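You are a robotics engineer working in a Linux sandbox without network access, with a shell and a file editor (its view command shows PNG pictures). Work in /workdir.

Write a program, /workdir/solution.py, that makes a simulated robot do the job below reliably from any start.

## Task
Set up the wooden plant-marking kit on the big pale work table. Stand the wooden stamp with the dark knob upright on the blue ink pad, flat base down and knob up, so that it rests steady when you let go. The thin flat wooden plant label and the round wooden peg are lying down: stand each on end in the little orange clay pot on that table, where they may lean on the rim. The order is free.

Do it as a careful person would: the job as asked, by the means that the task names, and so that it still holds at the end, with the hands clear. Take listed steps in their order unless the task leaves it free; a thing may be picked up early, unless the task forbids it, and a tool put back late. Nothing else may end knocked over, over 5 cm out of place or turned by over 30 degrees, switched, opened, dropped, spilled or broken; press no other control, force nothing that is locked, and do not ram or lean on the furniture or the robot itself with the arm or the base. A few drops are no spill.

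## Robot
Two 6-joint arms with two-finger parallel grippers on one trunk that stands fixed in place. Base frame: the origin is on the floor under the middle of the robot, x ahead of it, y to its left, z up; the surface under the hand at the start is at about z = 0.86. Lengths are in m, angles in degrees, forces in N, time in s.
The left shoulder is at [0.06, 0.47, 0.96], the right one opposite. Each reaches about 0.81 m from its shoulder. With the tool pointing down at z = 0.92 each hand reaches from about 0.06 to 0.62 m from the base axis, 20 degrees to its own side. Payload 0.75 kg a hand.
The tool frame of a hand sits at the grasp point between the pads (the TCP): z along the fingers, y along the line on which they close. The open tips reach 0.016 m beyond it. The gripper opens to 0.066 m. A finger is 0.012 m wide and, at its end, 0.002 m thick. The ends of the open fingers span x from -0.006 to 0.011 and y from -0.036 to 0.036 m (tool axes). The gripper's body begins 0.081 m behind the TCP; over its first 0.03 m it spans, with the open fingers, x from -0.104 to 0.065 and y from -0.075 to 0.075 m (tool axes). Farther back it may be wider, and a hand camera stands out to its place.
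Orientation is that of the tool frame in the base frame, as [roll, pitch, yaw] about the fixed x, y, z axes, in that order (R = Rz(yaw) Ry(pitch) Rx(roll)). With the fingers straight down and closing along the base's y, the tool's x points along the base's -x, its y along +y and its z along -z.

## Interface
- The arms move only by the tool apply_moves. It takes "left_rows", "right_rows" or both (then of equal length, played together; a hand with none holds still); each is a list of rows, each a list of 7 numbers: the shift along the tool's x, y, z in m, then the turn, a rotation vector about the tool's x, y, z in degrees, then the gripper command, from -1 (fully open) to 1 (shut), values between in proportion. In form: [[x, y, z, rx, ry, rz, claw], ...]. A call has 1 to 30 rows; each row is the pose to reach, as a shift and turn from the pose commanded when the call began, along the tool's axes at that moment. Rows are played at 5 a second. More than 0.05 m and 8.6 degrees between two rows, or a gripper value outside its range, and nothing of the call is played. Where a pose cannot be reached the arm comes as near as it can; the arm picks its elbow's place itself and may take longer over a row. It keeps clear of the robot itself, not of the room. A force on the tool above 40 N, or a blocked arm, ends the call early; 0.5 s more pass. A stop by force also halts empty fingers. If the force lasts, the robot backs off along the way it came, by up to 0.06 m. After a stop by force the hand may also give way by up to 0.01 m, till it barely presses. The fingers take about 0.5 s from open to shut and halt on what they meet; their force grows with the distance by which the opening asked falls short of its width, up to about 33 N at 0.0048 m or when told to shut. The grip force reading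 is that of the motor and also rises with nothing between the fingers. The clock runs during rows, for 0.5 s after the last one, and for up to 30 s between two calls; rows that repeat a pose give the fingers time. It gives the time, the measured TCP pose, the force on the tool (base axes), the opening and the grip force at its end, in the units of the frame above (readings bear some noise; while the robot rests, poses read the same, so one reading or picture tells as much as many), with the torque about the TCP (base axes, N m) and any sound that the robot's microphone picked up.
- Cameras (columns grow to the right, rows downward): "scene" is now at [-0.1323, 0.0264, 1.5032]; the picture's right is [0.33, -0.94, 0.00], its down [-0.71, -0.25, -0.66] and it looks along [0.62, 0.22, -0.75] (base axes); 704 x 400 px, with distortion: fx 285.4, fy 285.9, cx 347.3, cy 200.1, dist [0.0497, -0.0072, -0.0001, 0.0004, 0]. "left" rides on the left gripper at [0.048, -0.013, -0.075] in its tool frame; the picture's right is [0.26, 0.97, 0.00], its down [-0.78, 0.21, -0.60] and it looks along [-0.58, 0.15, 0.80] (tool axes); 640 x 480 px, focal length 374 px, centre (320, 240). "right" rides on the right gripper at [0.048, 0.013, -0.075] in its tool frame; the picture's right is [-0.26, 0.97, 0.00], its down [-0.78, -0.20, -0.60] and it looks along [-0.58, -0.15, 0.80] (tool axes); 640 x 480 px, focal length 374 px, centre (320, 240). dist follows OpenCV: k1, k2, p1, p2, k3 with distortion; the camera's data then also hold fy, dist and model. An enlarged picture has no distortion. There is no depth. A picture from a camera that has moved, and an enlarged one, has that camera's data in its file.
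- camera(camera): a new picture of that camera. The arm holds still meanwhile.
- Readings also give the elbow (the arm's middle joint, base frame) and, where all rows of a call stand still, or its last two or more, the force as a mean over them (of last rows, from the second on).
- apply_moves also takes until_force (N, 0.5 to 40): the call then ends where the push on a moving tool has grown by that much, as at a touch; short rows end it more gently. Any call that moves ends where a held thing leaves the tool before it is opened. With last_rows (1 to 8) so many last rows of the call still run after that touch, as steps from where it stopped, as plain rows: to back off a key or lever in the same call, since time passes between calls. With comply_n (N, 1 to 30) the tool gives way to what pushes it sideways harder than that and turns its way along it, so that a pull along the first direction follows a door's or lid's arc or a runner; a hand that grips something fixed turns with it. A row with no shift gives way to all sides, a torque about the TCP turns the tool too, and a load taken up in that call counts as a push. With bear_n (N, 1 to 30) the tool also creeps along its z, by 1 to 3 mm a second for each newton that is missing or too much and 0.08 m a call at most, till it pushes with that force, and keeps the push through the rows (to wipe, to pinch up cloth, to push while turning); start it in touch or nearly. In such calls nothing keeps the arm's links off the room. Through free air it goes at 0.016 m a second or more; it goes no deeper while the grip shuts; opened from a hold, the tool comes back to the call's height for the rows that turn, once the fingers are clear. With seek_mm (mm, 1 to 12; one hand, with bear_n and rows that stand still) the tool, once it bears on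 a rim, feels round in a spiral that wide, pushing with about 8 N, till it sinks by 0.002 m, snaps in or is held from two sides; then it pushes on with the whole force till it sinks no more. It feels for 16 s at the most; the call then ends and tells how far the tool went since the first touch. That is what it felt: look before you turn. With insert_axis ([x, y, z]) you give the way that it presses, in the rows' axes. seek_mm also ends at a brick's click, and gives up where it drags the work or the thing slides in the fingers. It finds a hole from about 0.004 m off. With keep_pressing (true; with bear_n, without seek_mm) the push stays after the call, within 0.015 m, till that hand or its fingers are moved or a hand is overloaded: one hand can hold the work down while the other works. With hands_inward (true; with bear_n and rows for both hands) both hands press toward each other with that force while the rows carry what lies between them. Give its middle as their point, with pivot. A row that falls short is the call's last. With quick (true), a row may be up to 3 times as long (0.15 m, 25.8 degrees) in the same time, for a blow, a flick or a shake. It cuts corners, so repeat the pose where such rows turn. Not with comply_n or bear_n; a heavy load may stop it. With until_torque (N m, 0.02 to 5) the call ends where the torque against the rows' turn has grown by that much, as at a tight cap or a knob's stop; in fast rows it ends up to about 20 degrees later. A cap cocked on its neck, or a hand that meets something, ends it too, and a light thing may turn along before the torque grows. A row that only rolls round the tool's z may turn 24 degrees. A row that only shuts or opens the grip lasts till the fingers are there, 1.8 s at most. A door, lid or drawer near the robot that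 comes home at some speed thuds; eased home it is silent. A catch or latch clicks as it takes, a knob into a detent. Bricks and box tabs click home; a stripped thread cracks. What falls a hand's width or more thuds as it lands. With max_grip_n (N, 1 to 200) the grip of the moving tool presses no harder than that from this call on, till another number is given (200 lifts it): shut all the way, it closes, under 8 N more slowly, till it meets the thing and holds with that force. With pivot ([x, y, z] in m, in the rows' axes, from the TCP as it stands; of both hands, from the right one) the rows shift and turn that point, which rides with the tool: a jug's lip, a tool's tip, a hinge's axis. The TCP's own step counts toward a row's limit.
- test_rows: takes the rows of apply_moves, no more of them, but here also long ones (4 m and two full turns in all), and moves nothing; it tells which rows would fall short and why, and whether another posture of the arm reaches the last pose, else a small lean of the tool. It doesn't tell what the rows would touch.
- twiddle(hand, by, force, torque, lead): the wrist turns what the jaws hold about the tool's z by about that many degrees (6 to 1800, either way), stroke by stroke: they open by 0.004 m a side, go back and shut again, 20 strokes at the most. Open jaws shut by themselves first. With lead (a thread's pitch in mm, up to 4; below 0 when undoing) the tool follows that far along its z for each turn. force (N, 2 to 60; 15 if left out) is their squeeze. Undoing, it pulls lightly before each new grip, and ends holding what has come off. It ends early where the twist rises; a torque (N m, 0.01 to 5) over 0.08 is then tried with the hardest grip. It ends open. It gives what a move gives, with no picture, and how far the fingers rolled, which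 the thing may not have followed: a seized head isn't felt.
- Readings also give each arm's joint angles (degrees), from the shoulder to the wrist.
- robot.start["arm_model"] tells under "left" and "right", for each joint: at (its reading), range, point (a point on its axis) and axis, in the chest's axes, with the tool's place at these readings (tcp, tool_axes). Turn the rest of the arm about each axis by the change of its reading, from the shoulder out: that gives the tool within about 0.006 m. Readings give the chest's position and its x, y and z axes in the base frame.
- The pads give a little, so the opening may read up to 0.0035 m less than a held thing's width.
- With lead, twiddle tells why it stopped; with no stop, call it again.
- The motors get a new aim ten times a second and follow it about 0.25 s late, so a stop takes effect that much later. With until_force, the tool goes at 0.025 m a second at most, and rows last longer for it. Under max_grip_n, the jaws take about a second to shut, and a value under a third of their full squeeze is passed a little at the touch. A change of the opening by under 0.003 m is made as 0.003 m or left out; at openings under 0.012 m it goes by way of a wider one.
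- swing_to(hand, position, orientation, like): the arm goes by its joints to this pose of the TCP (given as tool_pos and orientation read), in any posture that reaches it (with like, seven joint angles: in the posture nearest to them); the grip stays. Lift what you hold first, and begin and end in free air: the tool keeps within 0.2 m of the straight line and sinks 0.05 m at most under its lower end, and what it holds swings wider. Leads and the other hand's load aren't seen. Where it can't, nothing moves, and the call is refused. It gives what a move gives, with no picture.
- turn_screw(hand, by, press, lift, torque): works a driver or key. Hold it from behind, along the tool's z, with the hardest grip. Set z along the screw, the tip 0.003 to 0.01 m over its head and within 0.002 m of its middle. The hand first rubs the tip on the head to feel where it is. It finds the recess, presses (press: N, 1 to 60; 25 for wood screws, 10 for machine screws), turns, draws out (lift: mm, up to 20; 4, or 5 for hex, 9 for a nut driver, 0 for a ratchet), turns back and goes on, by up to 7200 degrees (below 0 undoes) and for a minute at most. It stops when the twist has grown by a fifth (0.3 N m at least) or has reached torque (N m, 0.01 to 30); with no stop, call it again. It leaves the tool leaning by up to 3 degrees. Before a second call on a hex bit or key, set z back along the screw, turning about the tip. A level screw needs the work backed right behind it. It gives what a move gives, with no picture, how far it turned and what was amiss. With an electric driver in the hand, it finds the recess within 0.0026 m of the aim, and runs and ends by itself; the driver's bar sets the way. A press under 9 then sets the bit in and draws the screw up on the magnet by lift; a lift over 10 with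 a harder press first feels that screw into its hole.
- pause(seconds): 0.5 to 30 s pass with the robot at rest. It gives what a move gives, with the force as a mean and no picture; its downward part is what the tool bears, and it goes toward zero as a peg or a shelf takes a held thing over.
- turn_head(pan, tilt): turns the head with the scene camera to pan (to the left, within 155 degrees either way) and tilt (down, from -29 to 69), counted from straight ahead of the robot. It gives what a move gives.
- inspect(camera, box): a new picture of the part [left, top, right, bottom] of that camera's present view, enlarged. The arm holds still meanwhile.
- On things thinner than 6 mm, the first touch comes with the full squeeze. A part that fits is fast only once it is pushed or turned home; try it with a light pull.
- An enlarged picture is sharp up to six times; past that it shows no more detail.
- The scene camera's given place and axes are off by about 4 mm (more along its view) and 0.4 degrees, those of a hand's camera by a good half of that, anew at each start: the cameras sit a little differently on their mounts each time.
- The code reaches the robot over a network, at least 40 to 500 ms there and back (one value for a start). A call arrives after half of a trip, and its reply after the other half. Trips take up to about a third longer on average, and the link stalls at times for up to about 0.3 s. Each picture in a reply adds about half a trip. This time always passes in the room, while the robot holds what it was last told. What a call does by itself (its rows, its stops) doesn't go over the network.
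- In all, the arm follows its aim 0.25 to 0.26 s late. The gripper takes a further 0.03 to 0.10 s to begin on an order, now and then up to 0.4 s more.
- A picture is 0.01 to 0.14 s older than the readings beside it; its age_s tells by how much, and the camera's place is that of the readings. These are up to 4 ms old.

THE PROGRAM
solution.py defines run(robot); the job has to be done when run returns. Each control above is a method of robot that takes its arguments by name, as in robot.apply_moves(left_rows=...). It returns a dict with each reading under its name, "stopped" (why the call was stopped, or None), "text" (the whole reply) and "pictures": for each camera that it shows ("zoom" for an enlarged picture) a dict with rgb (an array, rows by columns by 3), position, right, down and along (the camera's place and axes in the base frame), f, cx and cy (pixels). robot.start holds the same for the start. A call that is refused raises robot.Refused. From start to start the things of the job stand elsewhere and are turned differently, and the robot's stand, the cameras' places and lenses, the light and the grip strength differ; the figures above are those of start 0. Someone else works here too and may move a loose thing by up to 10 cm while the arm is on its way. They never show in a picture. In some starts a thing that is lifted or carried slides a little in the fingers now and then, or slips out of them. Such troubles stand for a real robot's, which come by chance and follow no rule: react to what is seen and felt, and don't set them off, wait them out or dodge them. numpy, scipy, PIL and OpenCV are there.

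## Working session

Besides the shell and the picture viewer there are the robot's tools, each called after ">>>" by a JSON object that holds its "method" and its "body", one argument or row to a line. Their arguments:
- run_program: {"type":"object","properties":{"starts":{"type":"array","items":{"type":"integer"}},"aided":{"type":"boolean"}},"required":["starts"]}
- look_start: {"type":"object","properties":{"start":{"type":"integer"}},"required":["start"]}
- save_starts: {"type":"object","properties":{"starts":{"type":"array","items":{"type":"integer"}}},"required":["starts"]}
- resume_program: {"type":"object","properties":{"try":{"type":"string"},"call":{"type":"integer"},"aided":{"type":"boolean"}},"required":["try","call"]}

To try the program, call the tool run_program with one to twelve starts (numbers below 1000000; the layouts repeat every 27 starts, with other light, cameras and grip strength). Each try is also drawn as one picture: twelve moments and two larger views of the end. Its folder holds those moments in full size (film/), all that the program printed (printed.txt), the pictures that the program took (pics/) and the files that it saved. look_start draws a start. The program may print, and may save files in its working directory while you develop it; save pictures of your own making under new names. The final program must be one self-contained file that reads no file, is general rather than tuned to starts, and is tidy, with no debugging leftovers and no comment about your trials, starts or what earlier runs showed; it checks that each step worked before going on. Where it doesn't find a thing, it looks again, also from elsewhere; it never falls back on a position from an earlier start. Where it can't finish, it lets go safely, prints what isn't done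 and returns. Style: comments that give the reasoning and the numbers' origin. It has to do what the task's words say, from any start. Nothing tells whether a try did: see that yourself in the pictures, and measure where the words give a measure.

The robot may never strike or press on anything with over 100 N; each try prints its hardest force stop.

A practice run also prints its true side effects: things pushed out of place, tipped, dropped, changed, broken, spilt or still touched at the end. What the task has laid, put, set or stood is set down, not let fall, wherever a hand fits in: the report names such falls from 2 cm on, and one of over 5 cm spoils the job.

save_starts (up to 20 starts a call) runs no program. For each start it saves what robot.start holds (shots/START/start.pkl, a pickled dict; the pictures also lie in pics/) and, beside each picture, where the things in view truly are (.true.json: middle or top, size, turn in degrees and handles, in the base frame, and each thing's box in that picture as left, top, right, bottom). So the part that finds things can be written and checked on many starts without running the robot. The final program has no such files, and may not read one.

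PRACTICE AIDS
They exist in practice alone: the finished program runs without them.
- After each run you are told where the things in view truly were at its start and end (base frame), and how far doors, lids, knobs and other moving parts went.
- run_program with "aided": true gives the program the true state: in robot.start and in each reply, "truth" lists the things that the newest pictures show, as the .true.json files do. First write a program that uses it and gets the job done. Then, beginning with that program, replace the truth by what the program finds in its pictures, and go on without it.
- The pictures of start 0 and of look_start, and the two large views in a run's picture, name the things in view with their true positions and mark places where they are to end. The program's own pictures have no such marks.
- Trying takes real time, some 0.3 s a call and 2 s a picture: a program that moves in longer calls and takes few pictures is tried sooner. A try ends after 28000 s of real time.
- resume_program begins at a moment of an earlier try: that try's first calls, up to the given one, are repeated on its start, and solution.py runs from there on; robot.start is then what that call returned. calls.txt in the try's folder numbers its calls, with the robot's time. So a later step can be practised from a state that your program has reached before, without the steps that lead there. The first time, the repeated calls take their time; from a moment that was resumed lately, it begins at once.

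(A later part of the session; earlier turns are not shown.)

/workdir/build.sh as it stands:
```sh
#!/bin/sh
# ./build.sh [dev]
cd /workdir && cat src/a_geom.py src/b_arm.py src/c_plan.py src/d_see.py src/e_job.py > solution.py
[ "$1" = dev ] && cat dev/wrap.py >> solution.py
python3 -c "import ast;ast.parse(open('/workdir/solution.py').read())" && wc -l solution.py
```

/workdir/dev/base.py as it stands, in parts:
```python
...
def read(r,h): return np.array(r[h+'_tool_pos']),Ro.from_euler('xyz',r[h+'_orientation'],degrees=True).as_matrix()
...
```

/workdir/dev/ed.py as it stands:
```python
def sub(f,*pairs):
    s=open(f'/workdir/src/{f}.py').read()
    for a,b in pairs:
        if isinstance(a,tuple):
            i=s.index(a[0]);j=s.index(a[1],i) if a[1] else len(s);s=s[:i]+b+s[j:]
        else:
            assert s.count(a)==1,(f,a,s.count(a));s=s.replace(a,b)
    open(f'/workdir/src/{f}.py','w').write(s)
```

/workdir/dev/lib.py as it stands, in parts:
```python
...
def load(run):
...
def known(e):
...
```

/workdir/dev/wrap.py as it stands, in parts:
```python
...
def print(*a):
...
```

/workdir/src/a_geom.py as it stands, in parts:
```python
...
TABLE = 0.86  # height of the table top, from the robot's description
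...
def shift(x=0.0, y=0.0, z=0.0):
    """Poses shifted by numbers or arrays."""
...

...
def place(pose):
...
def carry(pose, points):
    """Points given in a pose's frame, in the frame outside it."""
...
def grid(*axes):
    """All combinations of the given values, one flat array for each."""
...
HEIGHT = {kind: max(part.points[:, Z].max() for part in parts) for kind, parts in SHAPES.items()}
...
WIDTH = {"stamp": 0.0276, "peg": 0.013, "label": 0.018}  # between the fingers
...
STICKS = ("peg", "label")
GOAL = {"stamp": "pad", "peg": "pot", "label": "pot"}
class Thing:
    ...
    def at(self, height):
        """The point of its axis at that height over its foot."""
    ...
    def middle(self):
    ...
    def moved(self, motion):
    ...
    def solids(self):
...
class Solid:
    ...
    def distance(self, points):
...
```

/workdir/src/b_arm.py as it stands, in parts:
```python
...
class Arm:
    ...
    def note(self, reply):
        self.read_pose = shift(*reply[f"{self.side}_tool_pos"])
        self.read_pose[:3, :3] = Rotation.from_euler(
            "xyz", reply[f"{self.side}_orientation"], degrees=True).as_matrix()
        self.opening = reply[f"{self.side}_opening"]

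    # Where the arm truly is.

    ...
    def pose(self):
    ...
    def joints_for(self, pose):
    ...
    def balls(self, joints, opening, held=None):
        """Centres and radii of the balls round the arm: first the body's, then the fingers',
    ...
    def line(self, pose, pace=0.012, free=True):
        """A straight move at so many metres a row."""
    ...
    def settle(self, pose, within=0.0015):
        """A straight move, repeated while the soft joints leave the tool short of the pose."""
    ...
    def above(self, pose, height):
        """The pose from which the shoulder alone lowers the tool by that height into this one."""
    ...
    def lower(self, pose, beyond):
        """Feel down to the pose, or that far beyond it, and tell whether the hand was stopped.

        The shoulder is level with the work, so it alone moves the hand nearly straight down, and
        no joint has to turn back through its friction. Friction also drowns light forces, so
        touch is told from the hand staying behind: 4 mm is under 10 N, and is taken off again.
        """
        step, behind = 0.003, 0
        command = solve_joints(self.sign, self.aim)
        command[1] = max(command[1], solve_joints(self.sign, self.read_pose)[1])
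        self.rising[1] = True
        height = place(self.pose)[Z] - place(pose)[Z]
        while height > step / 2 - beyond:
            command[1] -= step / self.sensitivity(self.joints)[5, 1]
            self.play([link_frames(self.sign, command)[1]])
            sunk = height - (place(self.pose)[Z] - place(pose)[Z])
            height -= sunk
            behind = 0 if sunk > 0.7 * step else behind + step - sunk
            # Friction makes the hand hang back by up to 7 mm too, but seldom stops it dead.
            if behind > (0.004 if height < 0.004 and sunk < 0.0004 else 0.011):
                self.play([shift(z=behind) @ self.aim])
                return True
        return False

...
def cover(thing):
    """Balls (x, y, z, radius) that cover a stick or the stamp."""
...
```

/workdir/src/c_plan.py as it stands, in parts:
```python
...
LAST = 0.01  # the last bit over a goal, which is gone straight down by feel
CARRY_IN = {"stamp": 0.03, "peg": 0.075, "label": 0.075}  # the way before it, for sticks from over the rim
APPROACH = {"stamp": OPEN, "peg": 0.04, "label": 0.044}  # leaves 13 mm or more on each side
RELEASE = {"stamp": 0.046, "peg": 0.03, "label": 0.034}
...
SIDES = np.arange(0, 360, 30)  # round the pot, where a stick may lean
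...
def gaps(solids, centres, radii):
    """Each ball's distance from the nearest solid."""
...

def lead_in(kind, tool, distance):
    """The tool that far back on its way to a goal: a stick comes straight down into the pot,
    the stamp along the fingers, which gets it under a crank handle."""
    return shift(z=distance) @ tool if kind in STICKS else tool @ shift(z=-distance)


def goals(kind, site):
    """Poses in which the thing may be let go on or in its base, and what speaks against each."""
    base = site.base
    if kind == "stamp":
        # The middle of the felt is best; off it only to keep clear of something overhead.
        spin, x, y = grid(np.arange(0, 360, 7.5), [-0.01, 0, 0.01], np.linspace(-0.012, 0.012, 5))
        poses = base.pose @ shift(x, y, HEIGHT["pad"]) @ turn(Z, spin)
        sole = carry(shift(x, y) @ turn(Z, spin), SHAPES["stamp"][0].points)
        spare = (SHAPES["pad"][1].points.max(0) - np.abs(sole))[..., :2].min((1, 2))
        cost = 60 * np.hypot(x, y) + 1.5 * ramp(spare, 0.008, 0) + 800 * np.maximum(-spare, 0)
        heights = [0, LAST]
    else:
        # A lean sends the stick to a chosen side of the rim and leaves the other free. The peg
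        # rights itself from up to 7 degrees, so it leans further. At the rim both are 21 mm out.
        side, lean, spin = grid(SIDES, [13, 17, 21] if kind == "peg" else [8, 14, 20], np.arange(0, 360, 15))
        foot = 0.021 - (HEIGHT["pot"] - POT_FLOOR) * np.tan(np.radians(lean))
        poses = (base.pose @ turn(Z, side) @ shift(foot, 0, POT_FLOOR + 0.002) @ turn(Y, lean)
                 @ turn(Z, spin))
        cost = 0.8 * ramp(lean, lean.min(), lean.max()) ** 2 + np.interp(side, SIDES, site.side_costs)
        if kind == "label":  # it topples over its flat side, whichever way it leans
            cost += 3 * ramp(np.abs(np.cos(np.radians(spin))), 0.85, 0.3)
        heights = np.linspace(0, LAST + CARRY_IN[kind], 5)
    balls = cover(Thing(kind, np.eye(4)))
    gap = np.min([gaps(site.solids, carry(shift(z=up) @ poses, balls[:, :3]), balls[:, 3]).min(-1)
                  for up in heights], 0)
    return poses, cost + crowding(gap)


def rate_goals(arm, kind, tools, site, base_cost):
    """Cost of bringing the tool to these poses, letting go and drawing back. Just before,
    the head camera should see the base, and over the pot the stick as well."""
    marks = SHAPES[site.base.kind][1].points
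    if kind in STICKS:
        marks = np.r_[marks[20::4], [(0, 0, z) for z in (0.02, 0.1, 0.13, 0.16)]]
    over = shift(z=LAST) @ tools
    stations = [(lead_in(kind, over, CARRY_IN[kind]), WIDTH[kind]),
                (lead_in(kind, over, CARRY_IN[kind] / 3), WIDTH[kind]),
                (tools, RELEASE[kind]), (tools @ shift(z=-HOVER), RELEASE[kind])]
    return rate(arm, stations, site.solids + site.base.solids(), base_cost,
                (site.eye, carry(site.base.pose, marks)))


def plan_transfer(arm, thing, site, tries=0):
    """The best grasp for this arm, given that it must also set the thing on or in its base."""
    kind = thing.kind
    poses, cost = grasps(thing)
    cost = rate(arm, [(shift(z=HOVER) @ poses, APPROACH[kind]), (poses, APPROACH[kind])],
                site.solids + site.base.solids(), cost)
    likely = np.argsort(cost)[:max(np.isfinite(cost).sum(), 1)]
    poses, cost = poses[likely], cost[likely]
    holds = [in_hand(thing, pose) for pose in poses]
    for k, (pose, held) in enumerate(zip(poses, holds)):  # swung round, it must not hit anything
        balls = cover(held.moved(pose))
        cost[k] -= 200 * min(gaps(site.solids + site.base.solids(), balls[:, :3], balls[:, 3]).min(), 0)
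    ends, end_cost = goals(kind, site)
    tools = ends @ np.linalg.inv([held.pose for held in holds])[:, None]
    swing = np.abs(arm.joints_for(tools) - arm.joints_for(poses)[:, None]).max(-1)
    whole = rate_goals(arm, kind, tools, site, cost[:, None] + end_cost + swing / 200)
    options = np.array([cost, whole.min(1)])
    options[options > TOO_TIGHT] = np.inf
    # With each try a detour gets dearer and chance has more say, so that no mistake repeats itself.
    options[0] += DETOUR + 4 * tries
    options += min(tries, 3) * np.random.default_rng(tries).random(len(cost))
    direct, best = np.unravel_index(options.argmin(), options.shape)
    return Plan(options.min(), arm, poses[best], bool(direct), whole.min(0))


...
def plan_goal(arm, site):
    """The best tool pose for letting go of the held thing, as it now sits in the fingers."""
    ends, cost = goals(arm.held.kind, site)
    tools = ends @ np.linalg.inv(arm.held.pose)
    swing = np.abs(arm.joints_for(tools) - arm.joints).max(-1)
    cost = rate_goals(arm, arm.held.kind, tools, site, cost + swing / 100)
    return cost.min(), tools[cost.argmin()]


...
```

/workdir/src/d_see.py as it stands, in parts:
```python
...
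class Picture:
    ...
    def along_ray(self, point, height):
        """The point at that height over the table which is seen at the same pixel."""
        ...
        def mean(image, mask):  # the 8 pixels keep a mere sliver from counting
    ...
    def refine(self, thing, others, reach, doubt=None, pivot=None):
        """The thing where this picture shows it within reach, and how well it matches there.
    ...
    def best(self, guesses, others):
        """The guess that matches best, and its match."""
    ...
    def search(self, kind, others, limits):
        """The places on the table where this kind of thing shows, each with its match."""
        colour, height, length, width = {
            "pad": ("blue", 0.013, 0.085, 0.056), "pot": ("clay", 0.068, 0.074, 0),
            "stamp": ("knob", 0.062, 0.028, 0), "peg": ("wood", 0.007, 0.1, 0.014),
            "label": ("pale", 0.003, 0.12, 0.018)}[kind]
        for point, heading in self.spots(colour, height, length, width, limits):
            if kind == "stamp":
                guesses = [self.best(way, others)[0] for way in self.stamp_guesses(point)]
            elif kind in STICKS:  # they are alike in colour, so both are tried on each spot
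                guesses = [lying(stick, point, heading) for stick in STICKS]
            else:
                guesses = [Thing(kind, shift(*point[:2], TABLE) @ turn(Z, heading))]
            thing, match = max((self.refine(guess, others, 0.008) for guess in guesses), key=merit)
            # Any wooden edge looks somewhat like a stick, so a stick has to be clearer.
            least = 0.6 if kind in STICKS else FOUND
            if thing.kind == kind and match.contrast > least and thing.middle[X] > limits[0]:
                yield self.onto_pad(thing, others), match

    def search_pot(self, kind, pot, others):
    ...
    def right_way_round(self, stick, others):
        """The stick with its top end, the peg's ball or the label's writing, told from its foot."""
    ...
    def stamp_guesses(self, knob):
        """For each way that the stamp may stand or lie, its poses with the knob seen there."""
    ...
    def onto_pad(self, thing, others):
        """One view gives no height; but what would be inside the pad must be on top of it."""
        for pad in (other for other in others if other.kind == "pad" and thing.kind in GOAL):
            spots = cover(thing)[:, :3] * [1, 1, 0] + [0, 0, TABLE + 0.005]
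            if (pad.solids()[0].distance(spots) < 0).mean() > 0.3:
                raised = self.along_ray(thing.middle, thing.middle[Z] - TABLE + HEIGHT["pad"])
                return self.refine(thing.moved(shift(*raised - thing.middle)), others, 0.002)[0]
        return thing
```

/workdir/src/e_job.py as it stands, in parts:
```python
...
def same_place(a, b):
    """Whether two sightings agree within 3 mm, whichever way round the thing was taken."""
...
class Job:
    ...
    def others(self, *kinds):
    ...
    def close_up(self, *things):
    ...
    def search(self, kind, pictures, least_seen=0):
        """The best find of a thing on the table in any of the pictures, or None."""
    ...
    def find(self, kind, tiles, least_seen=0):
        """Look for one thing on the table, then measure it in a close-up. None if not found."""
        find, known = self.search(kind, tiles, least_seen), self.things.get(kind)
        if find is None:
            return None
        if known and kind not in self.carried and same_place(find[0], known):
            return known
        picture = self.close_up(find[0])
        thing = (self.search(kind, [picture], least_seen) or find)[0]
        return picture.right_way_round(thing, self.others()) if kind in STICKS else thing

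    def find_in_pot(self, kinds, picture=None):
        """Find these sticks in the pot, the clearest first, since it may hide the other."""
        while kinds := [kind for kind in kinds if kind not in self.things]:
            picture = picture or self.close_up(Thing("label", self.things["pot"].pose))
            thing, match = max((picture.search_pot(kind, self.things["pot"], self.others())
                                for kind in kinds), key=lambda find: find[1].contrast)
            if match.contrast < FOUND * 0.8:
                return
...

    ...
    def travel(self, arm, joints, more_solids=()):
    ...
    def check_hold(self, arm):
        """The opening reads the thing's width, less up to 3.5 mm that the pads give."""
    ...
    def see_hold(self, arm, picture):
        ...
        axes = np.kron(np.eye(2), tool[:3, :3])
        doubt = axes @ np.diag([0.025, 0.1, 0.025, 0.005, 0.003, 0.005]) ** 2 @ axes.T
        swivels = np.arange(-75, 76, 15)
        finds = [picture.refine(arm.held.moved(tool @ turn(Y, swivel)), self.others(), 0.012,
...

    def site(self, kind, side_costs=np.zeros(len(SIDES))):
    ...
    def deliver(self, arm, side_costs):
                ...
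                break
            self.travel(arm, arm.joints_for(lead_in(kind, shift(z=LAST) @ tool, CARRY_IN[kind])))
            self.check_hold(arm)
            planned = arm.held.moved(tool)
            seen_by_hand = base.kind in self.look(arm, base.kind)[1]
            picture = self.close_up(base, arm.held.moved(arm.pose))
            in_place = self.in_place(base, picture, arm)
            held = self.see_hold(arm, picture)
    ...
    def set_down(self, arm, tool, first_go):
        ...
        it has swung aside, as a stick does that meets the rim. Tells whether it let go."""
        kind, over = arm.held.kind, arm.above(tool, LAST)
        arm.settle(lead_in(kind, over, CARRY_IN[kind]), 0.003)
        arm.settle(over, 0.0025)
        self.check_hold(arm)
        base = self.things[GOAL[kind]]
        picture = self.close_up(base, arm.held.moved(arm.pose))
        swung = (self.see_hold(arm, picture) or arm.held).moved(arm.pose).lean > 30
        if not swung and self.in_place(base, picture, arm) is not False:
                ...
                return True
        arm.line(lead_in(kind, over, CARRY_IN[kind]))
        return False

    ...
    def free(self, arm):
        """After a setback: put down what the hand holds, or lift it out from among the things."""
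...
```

View /workdir/v/a.png

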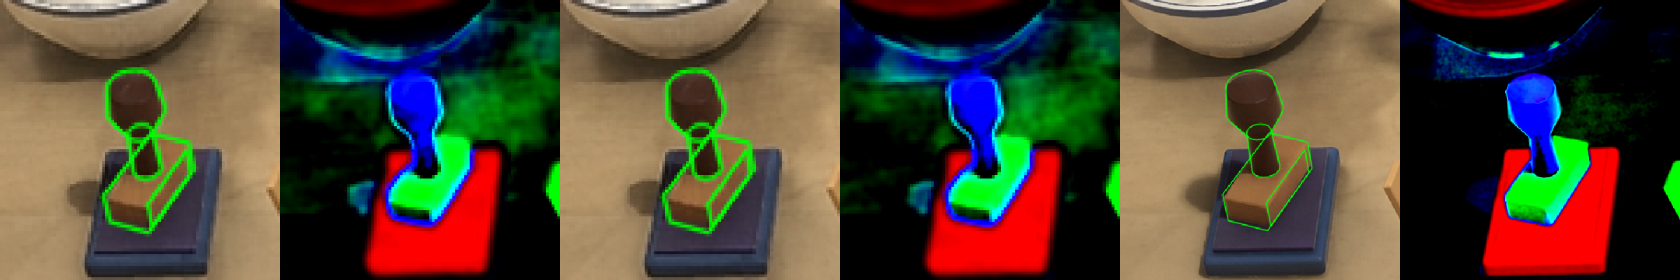

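```bash
cd /workdir && python3 - <<'E'
exec(open('dev/ed.py').read())
sub('b_arm',('''        self.opening = reply[f"{self.side}_opening"]
''','''        self.opening = reply[f"{self.side}_opening"]
        self.upthrust = reply[f"{self.side}_wrist_force"][Z]
'''),('''            # Friction makes the hand hang back by up to 7 mm too, but seldom stops it dead.
            if behind > (0.004 if height < 0.004 and sunk < 0.0004 else 0.011):
''','''            # Friction makes the hand hang back by up to 7 mm too, but seldom stops it dead,
            # and reads under 15 N.
            sure = sunk < 0.0004 and (height < 0.004 or self.upthrust > 15)
            if behind > (0.004 if sure else 0.011):
'''))
sub('c_plan',(('def lead_in(','def goals('),'''def lead_in(tool, end, base, share=1):
    """That share of the way back from a tool pose which puts the thing at its end pose. The stamp
    comes in along the fingers, which gets it under a crank handle. A stick comes down through the
    middle of the pot's mouth, for a foot that caught on the rim or wall would tip the pot."""
    if base.kind == "pad":
        return tool @ shift(z=-share * STAMP_IN)
    x, y, _ = np.moveaxis(base.at(0) - place(end), -1, 0)
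    return shift(share * x, share * y, share * STICK_IN) @ tool


'''),('''CARRY_IN = {"stamp": 0.03, "peg": 0.075, "label": 0.075}  # the way before it, for sticks from over the rim
''','''STAMP_IN, STICK_IN = 0.03, 0.075  # the way before it, for a stick from 25 mm over the rim
'''),('''        heights = [0, LAST]
''',''),('''        heights = np.linspace(0, LAST + CARRY_IN[kind], 5)
''',''),('''    gap = np.min([gaps(site.solids, carry(shift(z=up) @ poses, balls[:, :3]), balls[:, 3]).min(-1)
                  for up in heights], 0)
''','''    shares = np.linspace(0, 1, 4) if kind in STICKS else [0]
    way = [poses] + [lead_in(shift(z=LAST) @ poses, poses, base, share) for share in shares]
    gap = gaps(site.solids, carry(np.array(way), balls[:, :3]), balls[:, 3]).min((0, -1))
'''),('''        # A lean sends the stick to a chosen side of the rim and leaves the other free. The peg
        # rights itself from up to 7 degrees, so it leans further. At the rim both are 21 mm out.
        side, lean, spin = grid(SIDES, [13, 17, 21] if kind == "peg" else [8, 14, 20], np.arange(0, 360, 15))
''','''        # A lean sends the stick to a chosen side of the rim and leaves the other free. At the rim
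        # it is 21 mm out; at the least lean its foot is then as far from the wall as from the other.
        side, lean, spin = grid(SIDES, [11, 16, 21], np.arange(0, 360, 15))
'''),('def rate_goals(arm, kind, tools, site, base_cost):','def rate_goals(arm, kind, tools, ends, site, base_cost):'),
('''    stations = [(lead_in(kind, over, CARRY_IN[kind]), WIDTH[kind]),
                (lead_in(kind, over, CARRY_IN[kind] / 3), WIDTH[kind]),
''','''    stations = [(lead_in(over, ends, site.base), WIDTH[kind]),
                (lead_in(over, ends, site.base, 1 / 3), WIDTH[kind]),
'''),('rate_goals(arm, kind, tools, site, cost[:, None]','rate_goals(arm, kind, tools, ends, site, cost[:, None]'),
('rate_goals(arm, arm.held.kind, tools, site,','rate_goals(arm, arm.held.kind, tools, ends, site,'))
sub('d_see',('''                guesses = [self.best(way, others)[0] for way in self.stamp_guesses(point)]
''','''                guesses = [self.best([self.onto_pad(guess, others) for guess in way], others)[0]
                           for way in self.stamp_guesses(point)]
'''),('''                yield self.onto_pad(thing, others), match
''','''                raised = self.onto_pad(thing, others)
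                yield (thing if raised is thing else self.refine(raised, others, 0.002)[0]), match
'''),(('''        for pad in (other for other in others if other.kind == "pad" and''',None),'''        if thing.kind not in GOAL or thing.lowest > TABLE + HEIGHT["pad"] / 2:
            return thing
        spots = cover(thing)[:, :3] * [1, 1, 0] + [0, 0, TABLE + 0.005]
        if any((pad.solids()[0].distance(spots) < 0).mean() > 0.3 for pad in others if pad.kind == "pad"):
            raised = self.along_ray(thing.middle, thing.middle[Z] - TABLE + HEIGHT["pad"])
            return thing.moved(shift(*raised - thing.middle))
        return thing
'''))
sub('e_job',(('''        if find is None:
            return None
        if known and kind''','''    def find_in_pot'''),'''        if find and known and kind not in self.carried and same_place(find[0], known):
            return known
        # In a shadow it may be too faint for the tiles, so its last place gets a close-up then.
        if not find and (not known or kind in STICKS and known.standing):
            return None
        picture = self.close_up(find[0] if find else known)
        thing = (self.search(kind, [picture], least_seen) or find or [None])[0]
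        return picture.right_way_round(thing, self.others()) if thing and kind in STICKS else thing

'''),('''        doubt = axes @ np.diag([0.025, 0.1, 0.025, 0.005, 0.003, 0.005]) ** 2 @ axes.T
''','''        # Besides, the arm is off by some millimetres in a new posture, and least so in height.
        doubt = (axes @ np.diag([0.025, 0.1, 0.025, 0.0035, 0.001, 0.0035]) ** 2 @ axes.T
                 + np.diag([0, 0, 0, 0.0045, 0.0035, 0.0015]) ** 2)
'''),('''            self.travel(arm, arm.joints_for(lead_in(kind, shift(z=LAST) @ tool, CARRY_IN[kind])))
            self.check_hold(arm)
            planned = arm.held.moved(tool)
''','''            planned = arm.held.moved(tool)
            self.travel(arm, arm.joints_for(lead_in(shift(z=LAST) @ tool, planned.pose, base)))
            self.check_hold(arm)
'''),('''        kind, over = arm.held.kind, arm.above(tool, LAST)
        arm.settle(lead_in(kind, over, CARRY_IN[kind]), 0.003)
        arm.settle(over, 0.0025)
        self.check_hold(arm)
        base = self.things[GOAL[kind]]
''','''        kind, over = arm.held.kind, arm.above(tool, LAST)
        base = self.things[GOAL[kind]]
        entry = lead_in(over, arm.held.moved(tool).pose, base)
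        arm.settle(entry, 0.003)
        arm.settle(over, 0.0025)
        self.check_hold(arm)
'''),('        arm.line(lead_in(kind, over, CARRY_IN[kind]))\n','        arm.line(entry)\n'))
E
grep -n CARRY_IN src/*.py; ./build.sh dev; python3 -c "
exec(open('dev/lib.py').read())
L=load('021_start85')
e=L[168];K=known(e);ims=[]
for n in(140,143,145,166,167):
    P=picture(L[n]);O=[K['pad'],K['pot']];t0=time.time()
    print(n,[(t.middle.round(3),round(t.lean),round(m.contrast,2),round(m.seen,2)) for t,m in P.search('stamp',O,(.206,.659))],time.time()-t0)
"; cat dev/tf.py | head -40; cat dev/tm.py | head -40
```

```text
1690 solution.py
140 [] 0.31200242042541504
143 [(array([0.55, 0.19, 0.91]), 0, np.float64(0.53), np.float64(1.0)), (array([ 0.56, -0.83,  0.87]), 86, np.float64(0.51), np.float64(0.27))] 0.3885354995727539
145 [(array([0.47, 0.15, 0.9 ]), 0, np.float64(0.57), np.float64(0.36)), (array([0.56, 0.18, 0.91]), 0, np.float64(0.54), np.float64(0.82))] 0.5261609554290771
166 [(array([0.56, 0.18, 0.91]), 0, np.float64(0.52), np.float64(1.0))] 0.33556413650512695
167 [(array([0.56, 0.18, 0.91]), 0, np.float64(0.77), np.float64(1.0)), (array([0.56, 0.18, 0.91]), 0, np.float64(0.76), np.float64(1.0)), (array([0.56, 0.18, 0.91]), 0, np.float64(0.61), np.float64(1.0))] 0.6488759517669678
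# first-survey accuracy on logged close-ups, against the truth less the camera's common offset
exec(open('dev/lib.py').read())
from multiprocessing import Pool
def one(d):
    L=pickle.load(open(d+'/log.pkl','rb'));T={}
    for e in L[:14]:
        for t in e['rep'].get('truth') or []:
            if t['name'] in NAMES:T.setdefault(NAMES[t['name']],true_thing(t))
    ins=[e for e in L if e['name']=='inspect'][4:9];E={};F=[]
    for k,e in zip(KIT,ins):
        f=max(picture(e).search(k,F,(.19,.7)),key=merit,default=None)
        if f is None or k not in T:return d,None
        F.append(f[0]);E[k]=np.r_[(f[0].middle-T[k].middle)[:2]*1000,(head(f[0])-head(T[k])+90)%180-90 if k!='pot' else 0]
    E=np.array(list(E.values()));E[:,:2]-=np.median(E[:,:2],0);return d,E
if __name__=='__main__':
    R=Pool(2).map(one,sorted(glob.glob('runs/01[1-7]*')))
    print('missed',[d for d,E in R if E is None]);A=np.array([E for d,E in R if E is not None])
    print(len(A));print('mean',A.mean(0).tolist().__repr__()[:0],A.mean(0).round(1).tolist());print('sd',A.std(0).round(1).tolist());print('max',np.abs(A).max(0).round(1).tolist())
exec(open('dev/lib.py').read())
from multiprocessing import Pool
def one(s):
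    W,fix,r=layout(s);A=[Arm(r,h) for h in('left','right')];rng=np.random.default_rng(s);out=[]
    back=place(np.linalg.inv(fix[0].inward))[0]-fix[0].half[0];front=.19 if back<.63 else .24
    for k in('stamp','peg','label'):
        n=0
        while n<(5 if k!='stamp' else 2):
            a=rng.uniform(0,6.283);d=rng.uniform(.05,.1);t=W[k].moved(shift(d*np.cos(a),d*np.sin(a)));b=cover(t)
            if gaps(fix+[x for m in W if m!=k for x in W[m].solids()],b[:,:3],b[:,3]).min()<.008 or b[:,0].min()<front+.01:continue
            n+=1;sol=fix+[x for m in W if m not in(k,GOAL[k]) for x in W[m].solids()]
            S=Site(W[GOAL[k]],sol,np.array([-.12,0,1.51]),np.zeros(12))
            p=min((plan_transfer(a,t,S) for a in A),key=lambda p:p.cost);out.append((s,k,p.cost,(t.middle[:2],round((bearing(p.grasp[:3,1])-bearing(t.pose[:3,2]))%180-90))))
    return out
if __name__=='__main__':
    R=sum(Pool(2).map(one,range(27),1),[]);c=np.array([x[2] for x in R]);print(len(c),[(t,int((c>t).sum())) for t in(4,6,8,12,20,100)])
    for x in R:
        if x[2]>5.5:print(x[0],x[1],'%.1f'%x[2],x[3])
```

```bash
cd /workdir && time python3 dev/tm.py
```

```text
324 [(4, 12), (6, 9), (8, 3), (12, 2), (20, 0), (100, 0)]
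7 peg 14.9 (array([ 0.49, -0.04]), 0)
7 peg 7.4 (array([ 0.49, -0.06]), 40)
7 peg 12.9 (array([ 0.51, -0.05]), 40)
21 peg 6.4 (array([ 0.3 , -0.22]), 0)
21 peg 6.6 (array([ 0.32, -0.12]), 0)
21 peg 6.4 (array([ 0.45, -0.17]), 0)
21 peg 5.6 (array([ 0.43, -0.15]), 0)
21 label 8.4 (array([0.53, 0.07]), -40)
22 stamp 8.0 (array([ 0.3 , -0.22]), 30)
22 stamp 7.0 (array([ 0.32, -0.12]), -8)
real	3m13.521s
user	5m51.778s
sys	0m15.192s
```

>>> {"method": "run_program", "body": {
  "starts": [84,89,90,91,92,93,94,95,96,97,98,99],
  "aided": true
}}

```text
start 84: the program ran to its end; ended at 232 s after 147 calls; force stops 0; side effects: none; picture: runs/022_start84/film.png
truly, at the start (base frame, m): rubber stamp middle [0.401, 0.294, 0.896], turned -23.0 degrees; ink pad middle [0.512, 0.231, 0.867], turned 166.0 degrees; dolly peg middle [0.335, -0.014, 0.867], turned -136.0 degrees; seedling pot middle [0.346, 0.169, 0.894], turned -84.0 degrees; plant label middle [0.245, 0.132, 0.862], turned -122.0 degrees; grain mill crank middle [0.597, 0.357, 0.965], turned to 0.0 degrees (shut 0.0, open 360.0); citrus press ram middle [0.65, -0.4, 1.122], slid to 0.0 (shut 0.0, open 0.075); nutcracker ram middle [0.65, -0.62, 1.05], slid to 0.0 (shut 0.0, open 0.06); enamel bowl middle [0.71, 0.225, 0.891], turned -75.0 degrees; drinking glass middle [0.65, -0.4, 0.91], turned -71.0 degrees
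truly, at the end (base frame, m): rubber stamp middle [0.515, 0.23, 0.911], turned 2.0 degrees; ink pad middle [0.512, 0.231, 0.867], turned 166.0 degrees; dolly peg middle [0.344, 0.186, 0.913], turned -87.0 degrees; seedling pot middle [0.346, 0.169, 0.894], turned -84.0 degrees; plant label middle [0.345, 0.144, 0.922], turned -6.0 degrees; nutcracker ram middle [0.65, -0.62, 1.05], slid to 0.0 (shut 0.0, open 0.06); citrus press ram middle [0.65, -0.4, 1.122], slid to 0.0 (shut 0.0, open 0.075); grain mill crank middle [0.597, 0.357, 0.965], turned to 0.0 degrees (shut 0.0, open 360.0)
truly, parts that move: grain mill crank turns from 0 (shut) to 360 (open) degrees: 0 at the start, 0 to 0 on the way, 0 at the end; citrus press ram slides from 0 (shut) to 75 (open) mm: 0 at the start, 0 to 0 on the way, 0 at the end; nutcracker ram slides from 0 (shut) to 60 (open) mm: 0 at the start, 0 to 0 on the way, 0 at the end; coffee mill crank turns from 0 (shut) to 360 (open) degrees: 0 at the start, 0 to 0 on the way, 0 at the end; citrus press lever turns from 0 (shut) to 110 (open) degrees: 0 at the start, 0 to 0 on the way, 0 at the end
54 Trying again: the peg is not where it was.
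147 Done: the stamp stands on the pad, the peg and the label in the pot.

start 89: the program ran to its end; ended at 240 s after 154 calls; force stops 0; side effects: none; picture: runs/022_start89/film.png
truly, at the start (base frame, m): rubber stamp middle [0.439, 0.268, 0.896], turned 67.0 degrees; ink pad middle [0.543, 0.218, 0.867], turned 5.0 degrees; dolly peg middle [0.275, 0.135, 0.867], turned -175.0 degrees; seedling pot middle [0.404, 0.121, 0.894], turned -116.0 degrees; plant label middle [0.248, 0.272, 0.862], turned -48.0 degrees; citrus press ram middle [0.65, -0.35, 1.122], slid to 0.0 (shut 0.0, open 0.075); nutcracker ram middle [0.65, -0.57, 1.05], slid to 0.0 (shut 0.0, open 0.06); grain mill crank middle [0.597, 0.407, 0.965], turned to 0.0 degrees (shut 0.0, open 360.0); nutcracker lever middle [0.715, -0.606, 1.182], turned to 0.0 degrees (shut 0.0, open 110.0)
truly, at the end (base frame, m): rubber stamp middle [0.544, 0.221, 0.911], turned 9.0 degrees; ink pad middle [0.543, 0.218, 0.867], turned 5.0 degrees; dolly peg middle [0.391, 0.108, 0.916], turned -126.0 degrees; seedling pot middle [0.405, 0.121, 0.894], turned -116.0 degrees; plant label middle [0.426, 0.138, 0.923], turned -49.0 degrees; nutcracker ram middle [0.65, -0.57, 1.05], slid to 0.0 (shut 0.0, open 0.06); grain mill crank middle [0.597, 0.407, 0.965], turned to 0.0 degrees (shut 0.0, open 360.0)
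truly, parts that move: citrus press ram slides from 0 (shut) to 75 (open) mm: 0 at the start, 0 to 0 on the way, 0 at the end; nutcracker ram slides from 0 (shut) to 60 (open) mm: 0 at the start, 0 to 0 on the way, 0 at the end; grain mill crank turns from 0 (shut) to 360 (open) degrees: 0 at the start, 0 to 0 on the way, 0 at the end; nutcracker lever turns from 0 (shut) to 110 (open) degrees: 0 at the start, 0 to 0 on the way, 0 at the end; coffee mill crank turns from 0 (shut) to 360 (open) degrees: 0 at the start, 0 to 0 on the way, 0 at the end
98 Trying again: the label is not where it was.
154 Done: the stamp stands on the pad, the peg and the label in the pot.

start 90: the program ran to its end; ended at 222 s after 136 calls; force stops 0; side effects: none; picture: runs/022_start90/film.png
truly, at the start (base frame, m): rubber stamp middle [0.336, 0.099, 0.896], turned -135.0 degrees; ink pad middle [0.327, 0.318, 0.867], turned -170.0 degrees; dolly peg middle [0.253, -0.07, 0.867], turned 22.0 degrees; seedling pot middle [0.428, -0.048, 0.894], turned -173.0 degrees; plant label middle [0.337, -0.009, 0.862], turned -173.0 degrees; coffee mill crank middle [0.619, 0.06, 1.051], turned to 0.0 degrees (shut 0.0, open 360.0); grain mill crank middle [0.596, 0.458, 0.965], turned to 0.0 degrees (shut 0.0, open 360.0); citrus press ram middle [0.65, -0.3, 1.122], slid to 0.0 (shut 0.0, open 0.075)
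truly, at the end (base frame, m): rubber stamp middle [0.325, 0.319, 0.911], turned -157.0 degrees; ink pad middle [0.327, 0.318, 0.867], turned -170.0 degrees; dolly peg middle [0.417, -0.032, 0.914], turned -59.0 degrees; seedling pot middle [0.428, -0.048, 0.894], turned -173.0 degrees; plant label middle [0.454, -0.052, 0.922], turned 74.0 degrees; grain mill crank middle [0.596, 0.458, 0.965], turned to 0.0 degrees (shut 0.0, open 360.0); nutcracker ram middle [0.65, -0.52, 1.05], slid to 0.0 (shut 0.0, open 0.06)
truly, parts that move: coffee mill crank turns from 0 (shut) to 360 (open) degrees: 0 at the start, 0 to 0 on the way, 0 at the end; grain mill crank turns from 0 (shut) to 360 (open) degrees: 0 at the start, 0 to 0 on the way, 0 at the end; citrus press ram slides from 0 (shut) to 75 (open) mm: 0 at the start, 0 to 0 on the way, 0 at the end; nutcracker ram slides from 0 (shut) to 60 (open) mm: 0 at the start, 0 to 0 on the way, 0 at the end; nutcracker lever turns from 0 (shut) to 110 (open) degrees: 0 at the start, 0 to 0 on the way, 0 at the end; citrus press lever turns from 0 (shut) to 110 (open) degrees: 0 at the start, 0 to 0 on the way, 0 at the end
136 Done: the stamp stands on the pad, the peg and the label in the pot.

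start 91: the program ran to its end; ended at 206 s after 158 calls; force stops 0; side effects: none; picture: runs/022_start91/film.png
truly, at the start (base frame, m): rubber stamp middle [0.301, -0.078, 0.896], turned 72.0 degrees; ink pad middle [0.414, 0.05, 0.867], turned -132.0 degrees; dolly peg middle [0.351, -0.376, 0.867], turned -171.0 degrees; seedling pot middle [0.428, -0.164, 0.894], turned 2.0 degrees; plant label middle [0.245, -0.21, 0.862], turned 170.0 degrees; grain mill crank middle [0.597, 0.407, 0.965], turned to 0.0 degrees (shut 0.0, open 360.0); citrus press ram middle [0.65, -0.35, 1.122], slid to 0.0 (shut 0.0, open 0.075); nutcracker ram middle [0.65, -0.57, 1.05], slid to 0.0 (shut 0.0, open 0.06); drinking glass middle [0.65, -0.35, 0.91], turned -71.0 degrees; nutcracker lever middle [0.715, -0.606, 1.182], turned to 0.0 degrees (shut 0.0, open 110.0); citrus press lever middle [0.716, -0.386, 1.294], turned to 0.0 degrees (shut 0.0, open 110.0); enamel bowl middle [0.71, 0.275, 0.891], turned -75.0 degrees
truly, at the end (base frame, m): rubber stamp middle [0.42, 0.047, 0.911], turned 63.0 degrees; ink pad middle [0.414, 0.05, 0.867], turned -132.0 degrees; dolly peg middle [0.415, -0.151, 0.914], turned -42.0 degrees; seedling pot middle [0.428, -0.164, 0.894], turned 2.0 degrees; plant label middle [0.447, -0.183, 0.924], turned -135.0 degrees; grain mill crank middle [0.597, 0.407, 0.965], turned to 0.0 degrees (shut 0.0, open 360.0); nutcracker ram middle [0.65, -0.57, 1.05], slid to 0.0 (shut 0.0, open 0.06)
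truly, parts that move: grain mill crank turns from 0 (shut) to 360 (open) degrees: 0 at the start, 0 to 0 on the way, 0 at the end; citrus press ram slides from 0 (shut) to 75 (open) mm: 0 at the start, 0 to 0 on the way, 0 at the end; nutcracker ram slides from 0 (shut) to 60 (open) mm: 0 at the start, 0 to 0 on the way, 0 at the end; nutcracker lever turns from 0 (shut) to 110 (open) degrees: 0 at the start, 0 to 0 on the way, 0 at the end; citrus press lever turns from 0 (shut) to 110 (open) degrees: 0 at the start, 0 to 0 on the way, 0 at the end; coffee mill crank turns from 0 (shut) to 360 (open) degrees: 0 at the start, 0 to 0 on the way, 0 at the end; passata mill crank turns from 0 (shut) to 360 (open) degrees: 0 at the start, 0 to 0 on the way, 0 at the end
57 Trying again: the peg is not where it was.
158 Done: the stamp stands on the pad, the peg and the label in the pot.

start 92: the program ran to its end; ended at 202 s after 129 calls; force stops 0; side effects: none; picture: runs/022_start92/film.png
truly, at the start (base frame, m): rubber stamp middle [0.382, 0.027, 0.896], turned 114.0 degrees; ink pad middle [0.517, 0.123, 0.867], turned 167.0 degrees; dolly peg middle [0.253, -0.299, 0.867], turned 176.0 degrees; seedling pot middle [0.334, -0.199, 0.894], turned 20.0 degrees; plant label middle [0.339, -0.084, 0.862], turned -69.0 degrees; grain mill crank middle [0.597, 0.357, 0.965], turned to 0.0 degrees (shut 0.0, open 360.0); coffee mill crank middle [0.619, -0.04, 1.051], turned to 0.0 degrees (shut 0.0, open 360.0); citrus press ram middle [0.65, -0.4, 1.122], slid to 0.0 (shut 0.0, open 0.075)
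truly, at the end (base frame, m): rubber stamp middle [0.518, 0.123, 0.911], turned 153.0 degrees; ink pad middle [0.517, 0.123, 0.867], turned 167.0 degrees; dolly peg middle [0.353, -0.209, 0.914], turned 158.0 degrees; seedling pot middle [0.334, -0.199, 0.894], turned 20.0 degrees; plant label middle [0.316, -0.179, 0.923], turned -138.0 degrees; nutcracker ram middle [0.65, -0.62, 1.05], slid to 0.0 (shut 0.0, open 0.06); citrus press ram middle [0.65, -0.4, 1.122], slid to 0.0 (shut 0.0, open 0.075); grain mill crank middle [0.597, 0.357, 0.965], turned to 0.0 degrees (shut 0.0, open 360.0)
truly, parts that move: grain mill crank turns from 0 (shut) to 360 (open) degrees: 0 at the start, 0 to 0 on the way, 0 at the end; coffee mill crank turns from 0 (shut) to 360 (open) degrees: 0 at the start, 0 to 0 on the way, 0 at the end; citrus press ram slides from 0 (shut) to 75 (open) mm: 0 at the start, 0 to 0 on the way, 0 at the end; nutcracker ram slides from 0 (shut) to 60 (open) mm: 0 at the start, 0 to 0 on the way, 0 at the end; citrus press lever turns from 0 (shut) to 110 (open) degrees: 0 at the start, 0 to 0 on the way, 0 at the end; nutcracker lever turns from 0 (shut) to 110 (open) degrees: 0 at the start, 0 to 0 on the way, 0 at the end
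129 Done: the stamp stands on the pad, the peg and the label in the pot.

start 93: the program ran to its end; ended at 192 s after 139 calls; force stops 0; side effects: none; picture: runs/022_start93/film.png
truly, at the start (base frame, m): rubber stamp middle [0.302, 0.373, 0.896], turned -96.0 degrees; ink pad middle [0.359, 0.245, 0.867], turned 13.0 degrees; dolly peg middle [0.358, -0.014, 0.867], turned 15.0 degrees; seedling pot middle [0.474, 0.092, 0.894], turned -123.0 degrees; plant label middle [0.309, 0.146, 0.862], turned -49.0 degrees; nutcracker ram middle [0.7, -0.52, 1.05], slid to 0.0 (shut 0.0, open 0.06); citrus press ram middle [0.7, -0.3, 1.122], slid to 0.0 (shut 0.0, open 0.075); grain mill crank middle [0.647, 0.457, 0.965], turned to 0.0 degrees (shut 0.0, open 360.0)
truly, at the end (base frame, m): rubber stamp middle [0.353, 0.247, 0.911], turned -155.0 degrees; ink pad middle [0.359, 0.245, 0.867], turned 13.0 degrees; dolly peg middle [0.465, 0.074, 0.914], turned 58.0 degrees; seedling pot middle [0.474, 0.092, 0.894], turned -123.0 degrees; plant label middle [0.471, 0.116, 0.92], turned 5.0 degrees
truly, parts that move: nutcracker ram slides from 0 (shut) to 60 (open) mm: 0 at the start, 0 to 0 on the way, 0 at the end; citrus press ram slides from 0 (shut) to 75 (open) mm: 0 at the start, 0 to 0 on the way, 0 at the end; grain mill crank turns from 0 (shut) to 360 (open) degrees: 0 at the start, 0 to 0 on the way, 0 at the end; coffee mill crank turns from 0 (shut) to 360 (open) degrees: 0 at the start, 0 to 0 on the way, 0 at the end
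139 Done: the stamp stands on the pad, the peg and the label in the pot.

start 94: the program ran to its end; ended at 202 s after 148 calls; force stops 0; side effects: none; picture: runs/022_start94/film.png
truly, at the start (base frame, m): rubber stamp middle [0.405, 0.103, 0.896], turned -140.0 degrees; ink pad middle [0.555, 0.071, 0.867], turned -73.0 degrees; dolly peg middle [0.412, -0.38, 0.867], turned 67.0 degrees; seedling pot middle [0.558, -0.18, 0.894], turned 178.0 degrees; plant label middle [0.248, -0.199, 0.862], turned 41.0 degrees; coffee mill crank middle [0.619, -0.04, 1.051], turned to 0.0 degrees (shut 0.0, open 360.0); citrus press ram middle [0.65, -0.4, 1.122], slid to 0.0 (shut 0.0, open 0.075)
truly, at the end (base frame, m): rubber stamp middle [0.558, 0.067, 0.911], turned -98.0 degrees; ink pad middle [0.555, 0.071, 0.867], turned -73.0 degrees; dolly peg middle [0.542, -0.194, 0.914], turned 26.0 degrees; seedling pot middle [0.558, -0.18, 0.894], turned 178.0 degrees; plant label middle [0.581, -0.168, 0.922], turned -70.0 degrees; nutcracker ram middle [0.65, -0.62, 1.05], slid to 0.0 (shut 0.0, open 0.06); citrus press ram middle [0.65, -0.4, 1.122], slid to 0.0 (shut 0.0, open 0.075)
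truly, parts that move: coffee mill crank turns from 0 (shut) to 360 (open) degrees: 0 at the start, 0 to 0 on the way, 0 at the end; citrus press ram slides from 0 (shut) to 75 (open) mm: 0 at the start, 0 to 0 on the way, 0 at the end; grain mill crank turns from 0 (shut) to 360 (open) degrees: 0 at the start, 0 to 0 on the way, 0 at the end; nutcracker ram slides from 0 (shut) to 60 (open) mm: 0 at the start, 0 to 0 on the way, 0 at the end; nutcracker lever turns from 0 (shut) to 110 (open) degrees: 0 at the start, 0 to 0 on the way, 0 at the end; citrus press lever turns from 0 (shut) to 110 (open) degrees: 0 at the start, 0 to 0 on the way, 0 at the end
148 Done: the stamp stands on the pad, the peg and the label in the pot.

start 95: the program ran to its end; ended at 217 s after 141 calls; force stops 0; side effects: none; picture: runs/022_start95/film.png
truly, at the start (base frame, m): rubber stamp middle [0.31, 0.077, 0.896], turned 163.0 degrees; ink pad middle [0.477, 0.168, 0.867], turned 100.0 degrees; dolly peg middle [0.574, -0.245, 0.867], turned 135.0 degrees; seedling pot middle [0.578, -0.072, 0.894], turned 107.0 degrees; plant label middle [0.306, -0.134, 0.862], turned -70.0 degrees; coffee mill crank middle [0.669, -0.24, 1.051], turned to 0.0 degrees (shut 0.0, open 360.0); grain mill crank middle [0.647, 0.157, 0.965], turned to 0.0 degrees (shut 0.0, open 360.0)
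truly, at the end (base frame, m): rubber stamp middle [0.473, 0.166, 0.911], turned 123.0 degrees; ink pad middle [0.477, 0.168, 0.867], turned 100.0 degrees; dolly peg middle [0.577, -0.054, 0.915], turned 82.0 degrees; seedling pot middle [0.578, -0.072, 0.894], turned 107.0 degrees; plant label middle [0.559, -0.091, 0.923], turned -47.0 degrees
truly, parts that move: coffee mill crank turns from 0 (shut) to 360 (open) degrees: 0 at the start, 0 to 0 on the way, 0 at the end; grain mill crank turns from 0 (shut) to 360 (open) degrees: 0 at the start, 0 to 0 on the way, 0 at the end; citrus press ram slides from 0 (shut) to 75 (open) mm: 0 at the start, 0 to 0 on the way, 0 at the end
141 Done: the stamp stands on the pad, the peg and the label in the pot.

start 96: the program ran to its end; ended at 213 s after 169 calls; force stops 0; side effects: none; picture: runs/022_start96/film.png
truly, at the start (base frame, m): rubber stamp middle [0.275, 0.407, 0.896], turned 80.0 degrees; ink pad middle [0.525, 0.296, 0.867], turned 124.0 degrees; dolly peg middle [0.37, 0.016, 0.867], turned -136.0 degrees; seedling pot middle [0.394, 0.186, 0.894], turned 83.0 degrees; plant label middle [0.286, 0.1, 0.862], turned -174.0 degrees; citrus press ram middle [0.65, -0.4, 1.122], slid to 0.0 (shut 0.0, open 0.075); grain mill crank middle [0.597, 0.357, 0.965], turned to 0.0 degrees (shut 0.0, open 360.0); nutcracker ram middle [0.65, -0.62, 1.05], slid to 0.0 (shut 0.0, open 0.06); citrus press lever middle [0.716, -0.436, 1.294], turned to 0.0 degrees (shut 0.0, open 110.0); drinking glass middle [0.65, -0.4, 0.91], turned -71.0 degrees
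truly, at the end (base frame, m): rubber stamp middle [0.524, 0.296, 0.911], turned 131.0 degrees; ink pad middle [0.525, 0.296, 0.867], turned 124.0 degrees; dolly peg middle [0.387, 0.168, 0.915], turned -117.0 degrees; seedling pot middle [0.394, 0.186, 0.894], turned 83.0 degrees; plant label middle [0.404, 0.211, 0.923], turned 151.0 degrees; nutcracker ram middle [0.65, -0.62, 1.05], slid to 0.0 (shut 0.0, open 0.06); citrus press ram middle [0.65, -0.4, 1.122], slid to 0.0 (shut 0.0, open 0.075); grain mill crank middle [0.597, 0.357, 0.965], turned to 0.0 degrees (shut 0.0, open 360.0)
truly, parts that move: citrus press ram slides from 0 (shut) to 75 (open) mm: 0 at the start, 0 to 0 on the way, 0 at the end; grain mill crank turns from 0 (shut) to 360 (open) degrees: 0 at the start, 0 to 0 on the way, 0 at the end; nutcracker ram slides from 0 (shut) to 60 (open) mm: 0 at the start, 0 to 0 on the way, 0 at the end; citrus press lever turns from 0 (shut) to 110 (open) degrees: 0 at the start, 0 to 0 on the way, 0 at the end; coffee mill crank turns from 0 (shut) to 360 (open) degrees: 0 at the start, 0 to 0 on the way, 0 at the end
114 Trying again: the left arm was stopped (stopped in row 7 (left hand): the held thing left the tool; the commanded pose is now the measured one).
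169 Done: the stamp stands on the pad, the peg and the label in the pot.

start 97: the program ran to its end; ended at 229 s after 155 calls; force stops 0; side effects: none; picture: runs/022_start97/film.png
truly, at the start (base frame, m): rubber stamp middle [0.443, 0.151, 0.896], turned 88.0 degrees; ink pad middle [0.52, 0.255, 0.867], turned 56.0 degrees; dolly peg middle [0.431, -0.23, 0.867], turned -64.0 degrees; seedling pot middle [0.56, -0.071, 0.894], turned -117.0 degrees; plant label middle [0.329, 0.092, 0.862], turned 105.0 degrees; coffee mill crank middle [0.619, -0.04, 1.051], turned to 0.0 degrees (shut 0.0, open 360.0); grain mill crank middle [0.597, 0.358, 0.965], turned to 0.0 degrees (shut 0.0, open 360.0)
truly, at the end (base frame, m): rubber stamp middle [0.522, 0.256, 0.911], turned 70.0 degrees; ink pad middle [0.52, 0.255, 0.867], turned 56.0 degrees; dolly peg middle [0.581, -0.081, 0.914], turned 149.0 degrees; seedling pot middle [0.562, -0.071, 0.894], turned -117.0 degrees; plant label middle [0.548, -0.092, 0.922], turned -37.0 degrees; nutcracker ram middle [0.65, -0.62, 1.05], slid to 0.0 (shut 0.0, open 0.06); citrus press ram middle [0.65, -0.4, 1.122], slid to 0.0 (shut 0.0, open 0.075)
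truly, parts that move: coffee mill crank turns from 0 (shut) to 360 (open) degrees: 0 at the start, 0 to 0 on the way, 0 at the end; grain mill crank turns from 0 (shut) to 360 (open) degrees: 0 at the start, 0 to 0 on the way, 0 at the end; citrus press ram slides from 0 (shut) to 75 (open) mm: 0 at the start, 0 to 0 on the way, 0 at the end; nutcracker ram slides from 0 (shut) to 60 (open) mm: 0 at the start, 0 to 0 on the way, 0 at the end; citrus press lever turns from 0 (shut) to 110 (open) degrees: 0 at the start, 0 to 0 on the way, 0 at the end; nutcracker lever turns from 0 (shut) to 110 (open) degrees: 0 at the start, 0 to 0 on the way, 0 at the end
49 Trying again: the peg is not where it was.
155 Done: the stamp stands on the pad, the peg and the label in the pot.

start 98: the program ran to its end; ended at 207 s after 141 calls; force stops 0; side effects: none; picture: runs/022_start98/film.png
truly, at the start (base frame, m): rubber stamp middle [0.423, 0.107, 0.896], turned -19.0 degrees; ink pad middle [0.517, 0.082, 0.867], turned 55.0 degrees; dolly peg middle [0.493, -0.228, 0.867], turned -177.0 degrees; seedling pot middle [0.5, -0.063, 0.894], turned 88.0 degrees; plant label middle [0.418, -0.047, 0.862], turned -13.0 degrees; coffee mill crank middle [0.619, 0.06, 1.051], turned to 0.0 degrees (shut 0.0, open 360.0); citrus press ram middle [0.65, -0.3, 1.122], slid to 0.0 (shut 0.0, open 0.075)
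truly, at the end (base frame, m): rubber stamp middle [0.514, 0.087, 0.911], turned 57.0 degrees; ink pad middle [0.517, 0.082, 0.867], turned 55.0 degrees; dolly peg middle [0.498, -0.044, 0.916], turned 87.0 degrees; seedling pot middle [0.5, -0.063, 0.894], turned 88.0 degrees; plant label middle [0.509, -0.087, 0.922], turned -160.0 degrees; grain mill crank middle [0.596, 0.458, 0.965], turned to 0.0 degrees (shut 0.0, open 360.0); nutcracker ram middle [0.65, -0.52, 1.05], slid to 0.0 (shut 0.0, open 0.06)
truly, parts that move: coffee mill crank turns from 0 (shut) to 360 (open) degrees: 0 at the start, 0 to 0 on the way, 0 at the end; citrus press ram slides from 0 (shut) to 75 (open) mm: 0 at the start, 0 to 0 on the way, 0 at the end; grain mill crank turns from 0 (shut) to 360 (open) degrees: 0 at the start, 0 to 0 on the way, 0 at the end; nutcracker ram slides from 0 (shut) to 60 (open) mm: 0 at the start, 0 to 0 on the way, 0 at the end; nutcracker lever turns from 0 (shut) to 110 (open) degrees: 0 at the start, 0 to 0 on the way, 0 at the end; citrus press lever turns from 0 (shut) to 110 (open) degrees: 0 at the start, 0 to 0 on the way, 0 at the end
141 Done: the stamp stands on the pad, the peg and the label in the pot.

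start 99: the program ran to its end; ended at 182 s after 128 calls; force stops 0; side effects: none; picture: runs/022_start99/film.png
truly, at the start (base frame, m): rubber stamp middle [0.298, 0.355, 0.896], turned -20.0 degrees; ink pad middle [0.368, 0.471, 0.867], turned -79.0 degrees; dolly peg middle [0.438, 0.045, 0.867], turned -1.0 degrees; seedling pot middle [0.485, 0.221, 0.894], turned -96.0 degrees; plant label middle [0.276, 0.202, 0.862], turned 152.0 degrees; citrus press ram middle [0.65, -0.35, 1.122], slid to 0.0 (shut 0.0, open 0.075); nutcracker ram middle [0.65, -0.57, 1.05], slid to 0.0 (shut 0.0, open 0.06); grain mill crank middle [0.597, 0.407, 0.965], turned to 0.0 degrees (shut 0.0, open 360.0); nutcracker lever middle [0.715, -0.606, 1.182], turned to 0.0 degrees (shut 0.0, open 110.0); citrus press lever middle [0.716, -0.386, 1.294], turned to 0.0 degrees (shut 0.0, open 110.0); drinking glass middle [0.65, -0.35, 0.91], turned -71.0 degrees
truly, at the end (base frame, m): rubber stamp middle [0.37, 0.468, 0.911], turned -61.0 degrees; ink pad middle [0.368, 0.471, 0.867], turned -79.0 degrees; dolly peg middle [0.481, 0.201, 0.914], turned 101.0 degrees; seedling pot middle [0.485, 0.221, 0.894], turned -96.0 degrees; plant label middle [0.477, 0.246, 0.923], turned -163.0 degrees; nutcracker ram middle [0.65, -0.57, 1.05], slid to 0.0 (shut 0.0, open 0.06); grain mill crank middle [0.597, 0.407, 0.965], turned to 0.0 degrees (shut 0.0, open 360.0)
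truly, parts that move: citrus press ram slides from 0 (shut) to 75 (open) mm: 0 at the start, 0 to 0 on the way, 0 at the end; nutcracker ram slides from 0 (shut) to 60 (open) mm: 0 at the start, 0 to 0 on the way, 0 at the end; grain mill crank turns from 0 (shut) to 360 (open) degrees: 0 at the start, 0 to 0 on the way, 0 at the end; nutcracker lever turns from 0 (shut) to 110 (open) degrees: 0 at the start, 0 to 0 on the way, 0 at the end; citrus press lever turns from 0 (shut) to 110 (open) degrees: 0 at the start, 0 to 0 on the way, 0 at the end; coffee mill crank turns from 0 (shut) to 360 (open) degrees: 0 at the start, 0 to 0 on the way, 0 at the end
128 Done: the stamp stands on the pad, the peg and the label in the pot.
```

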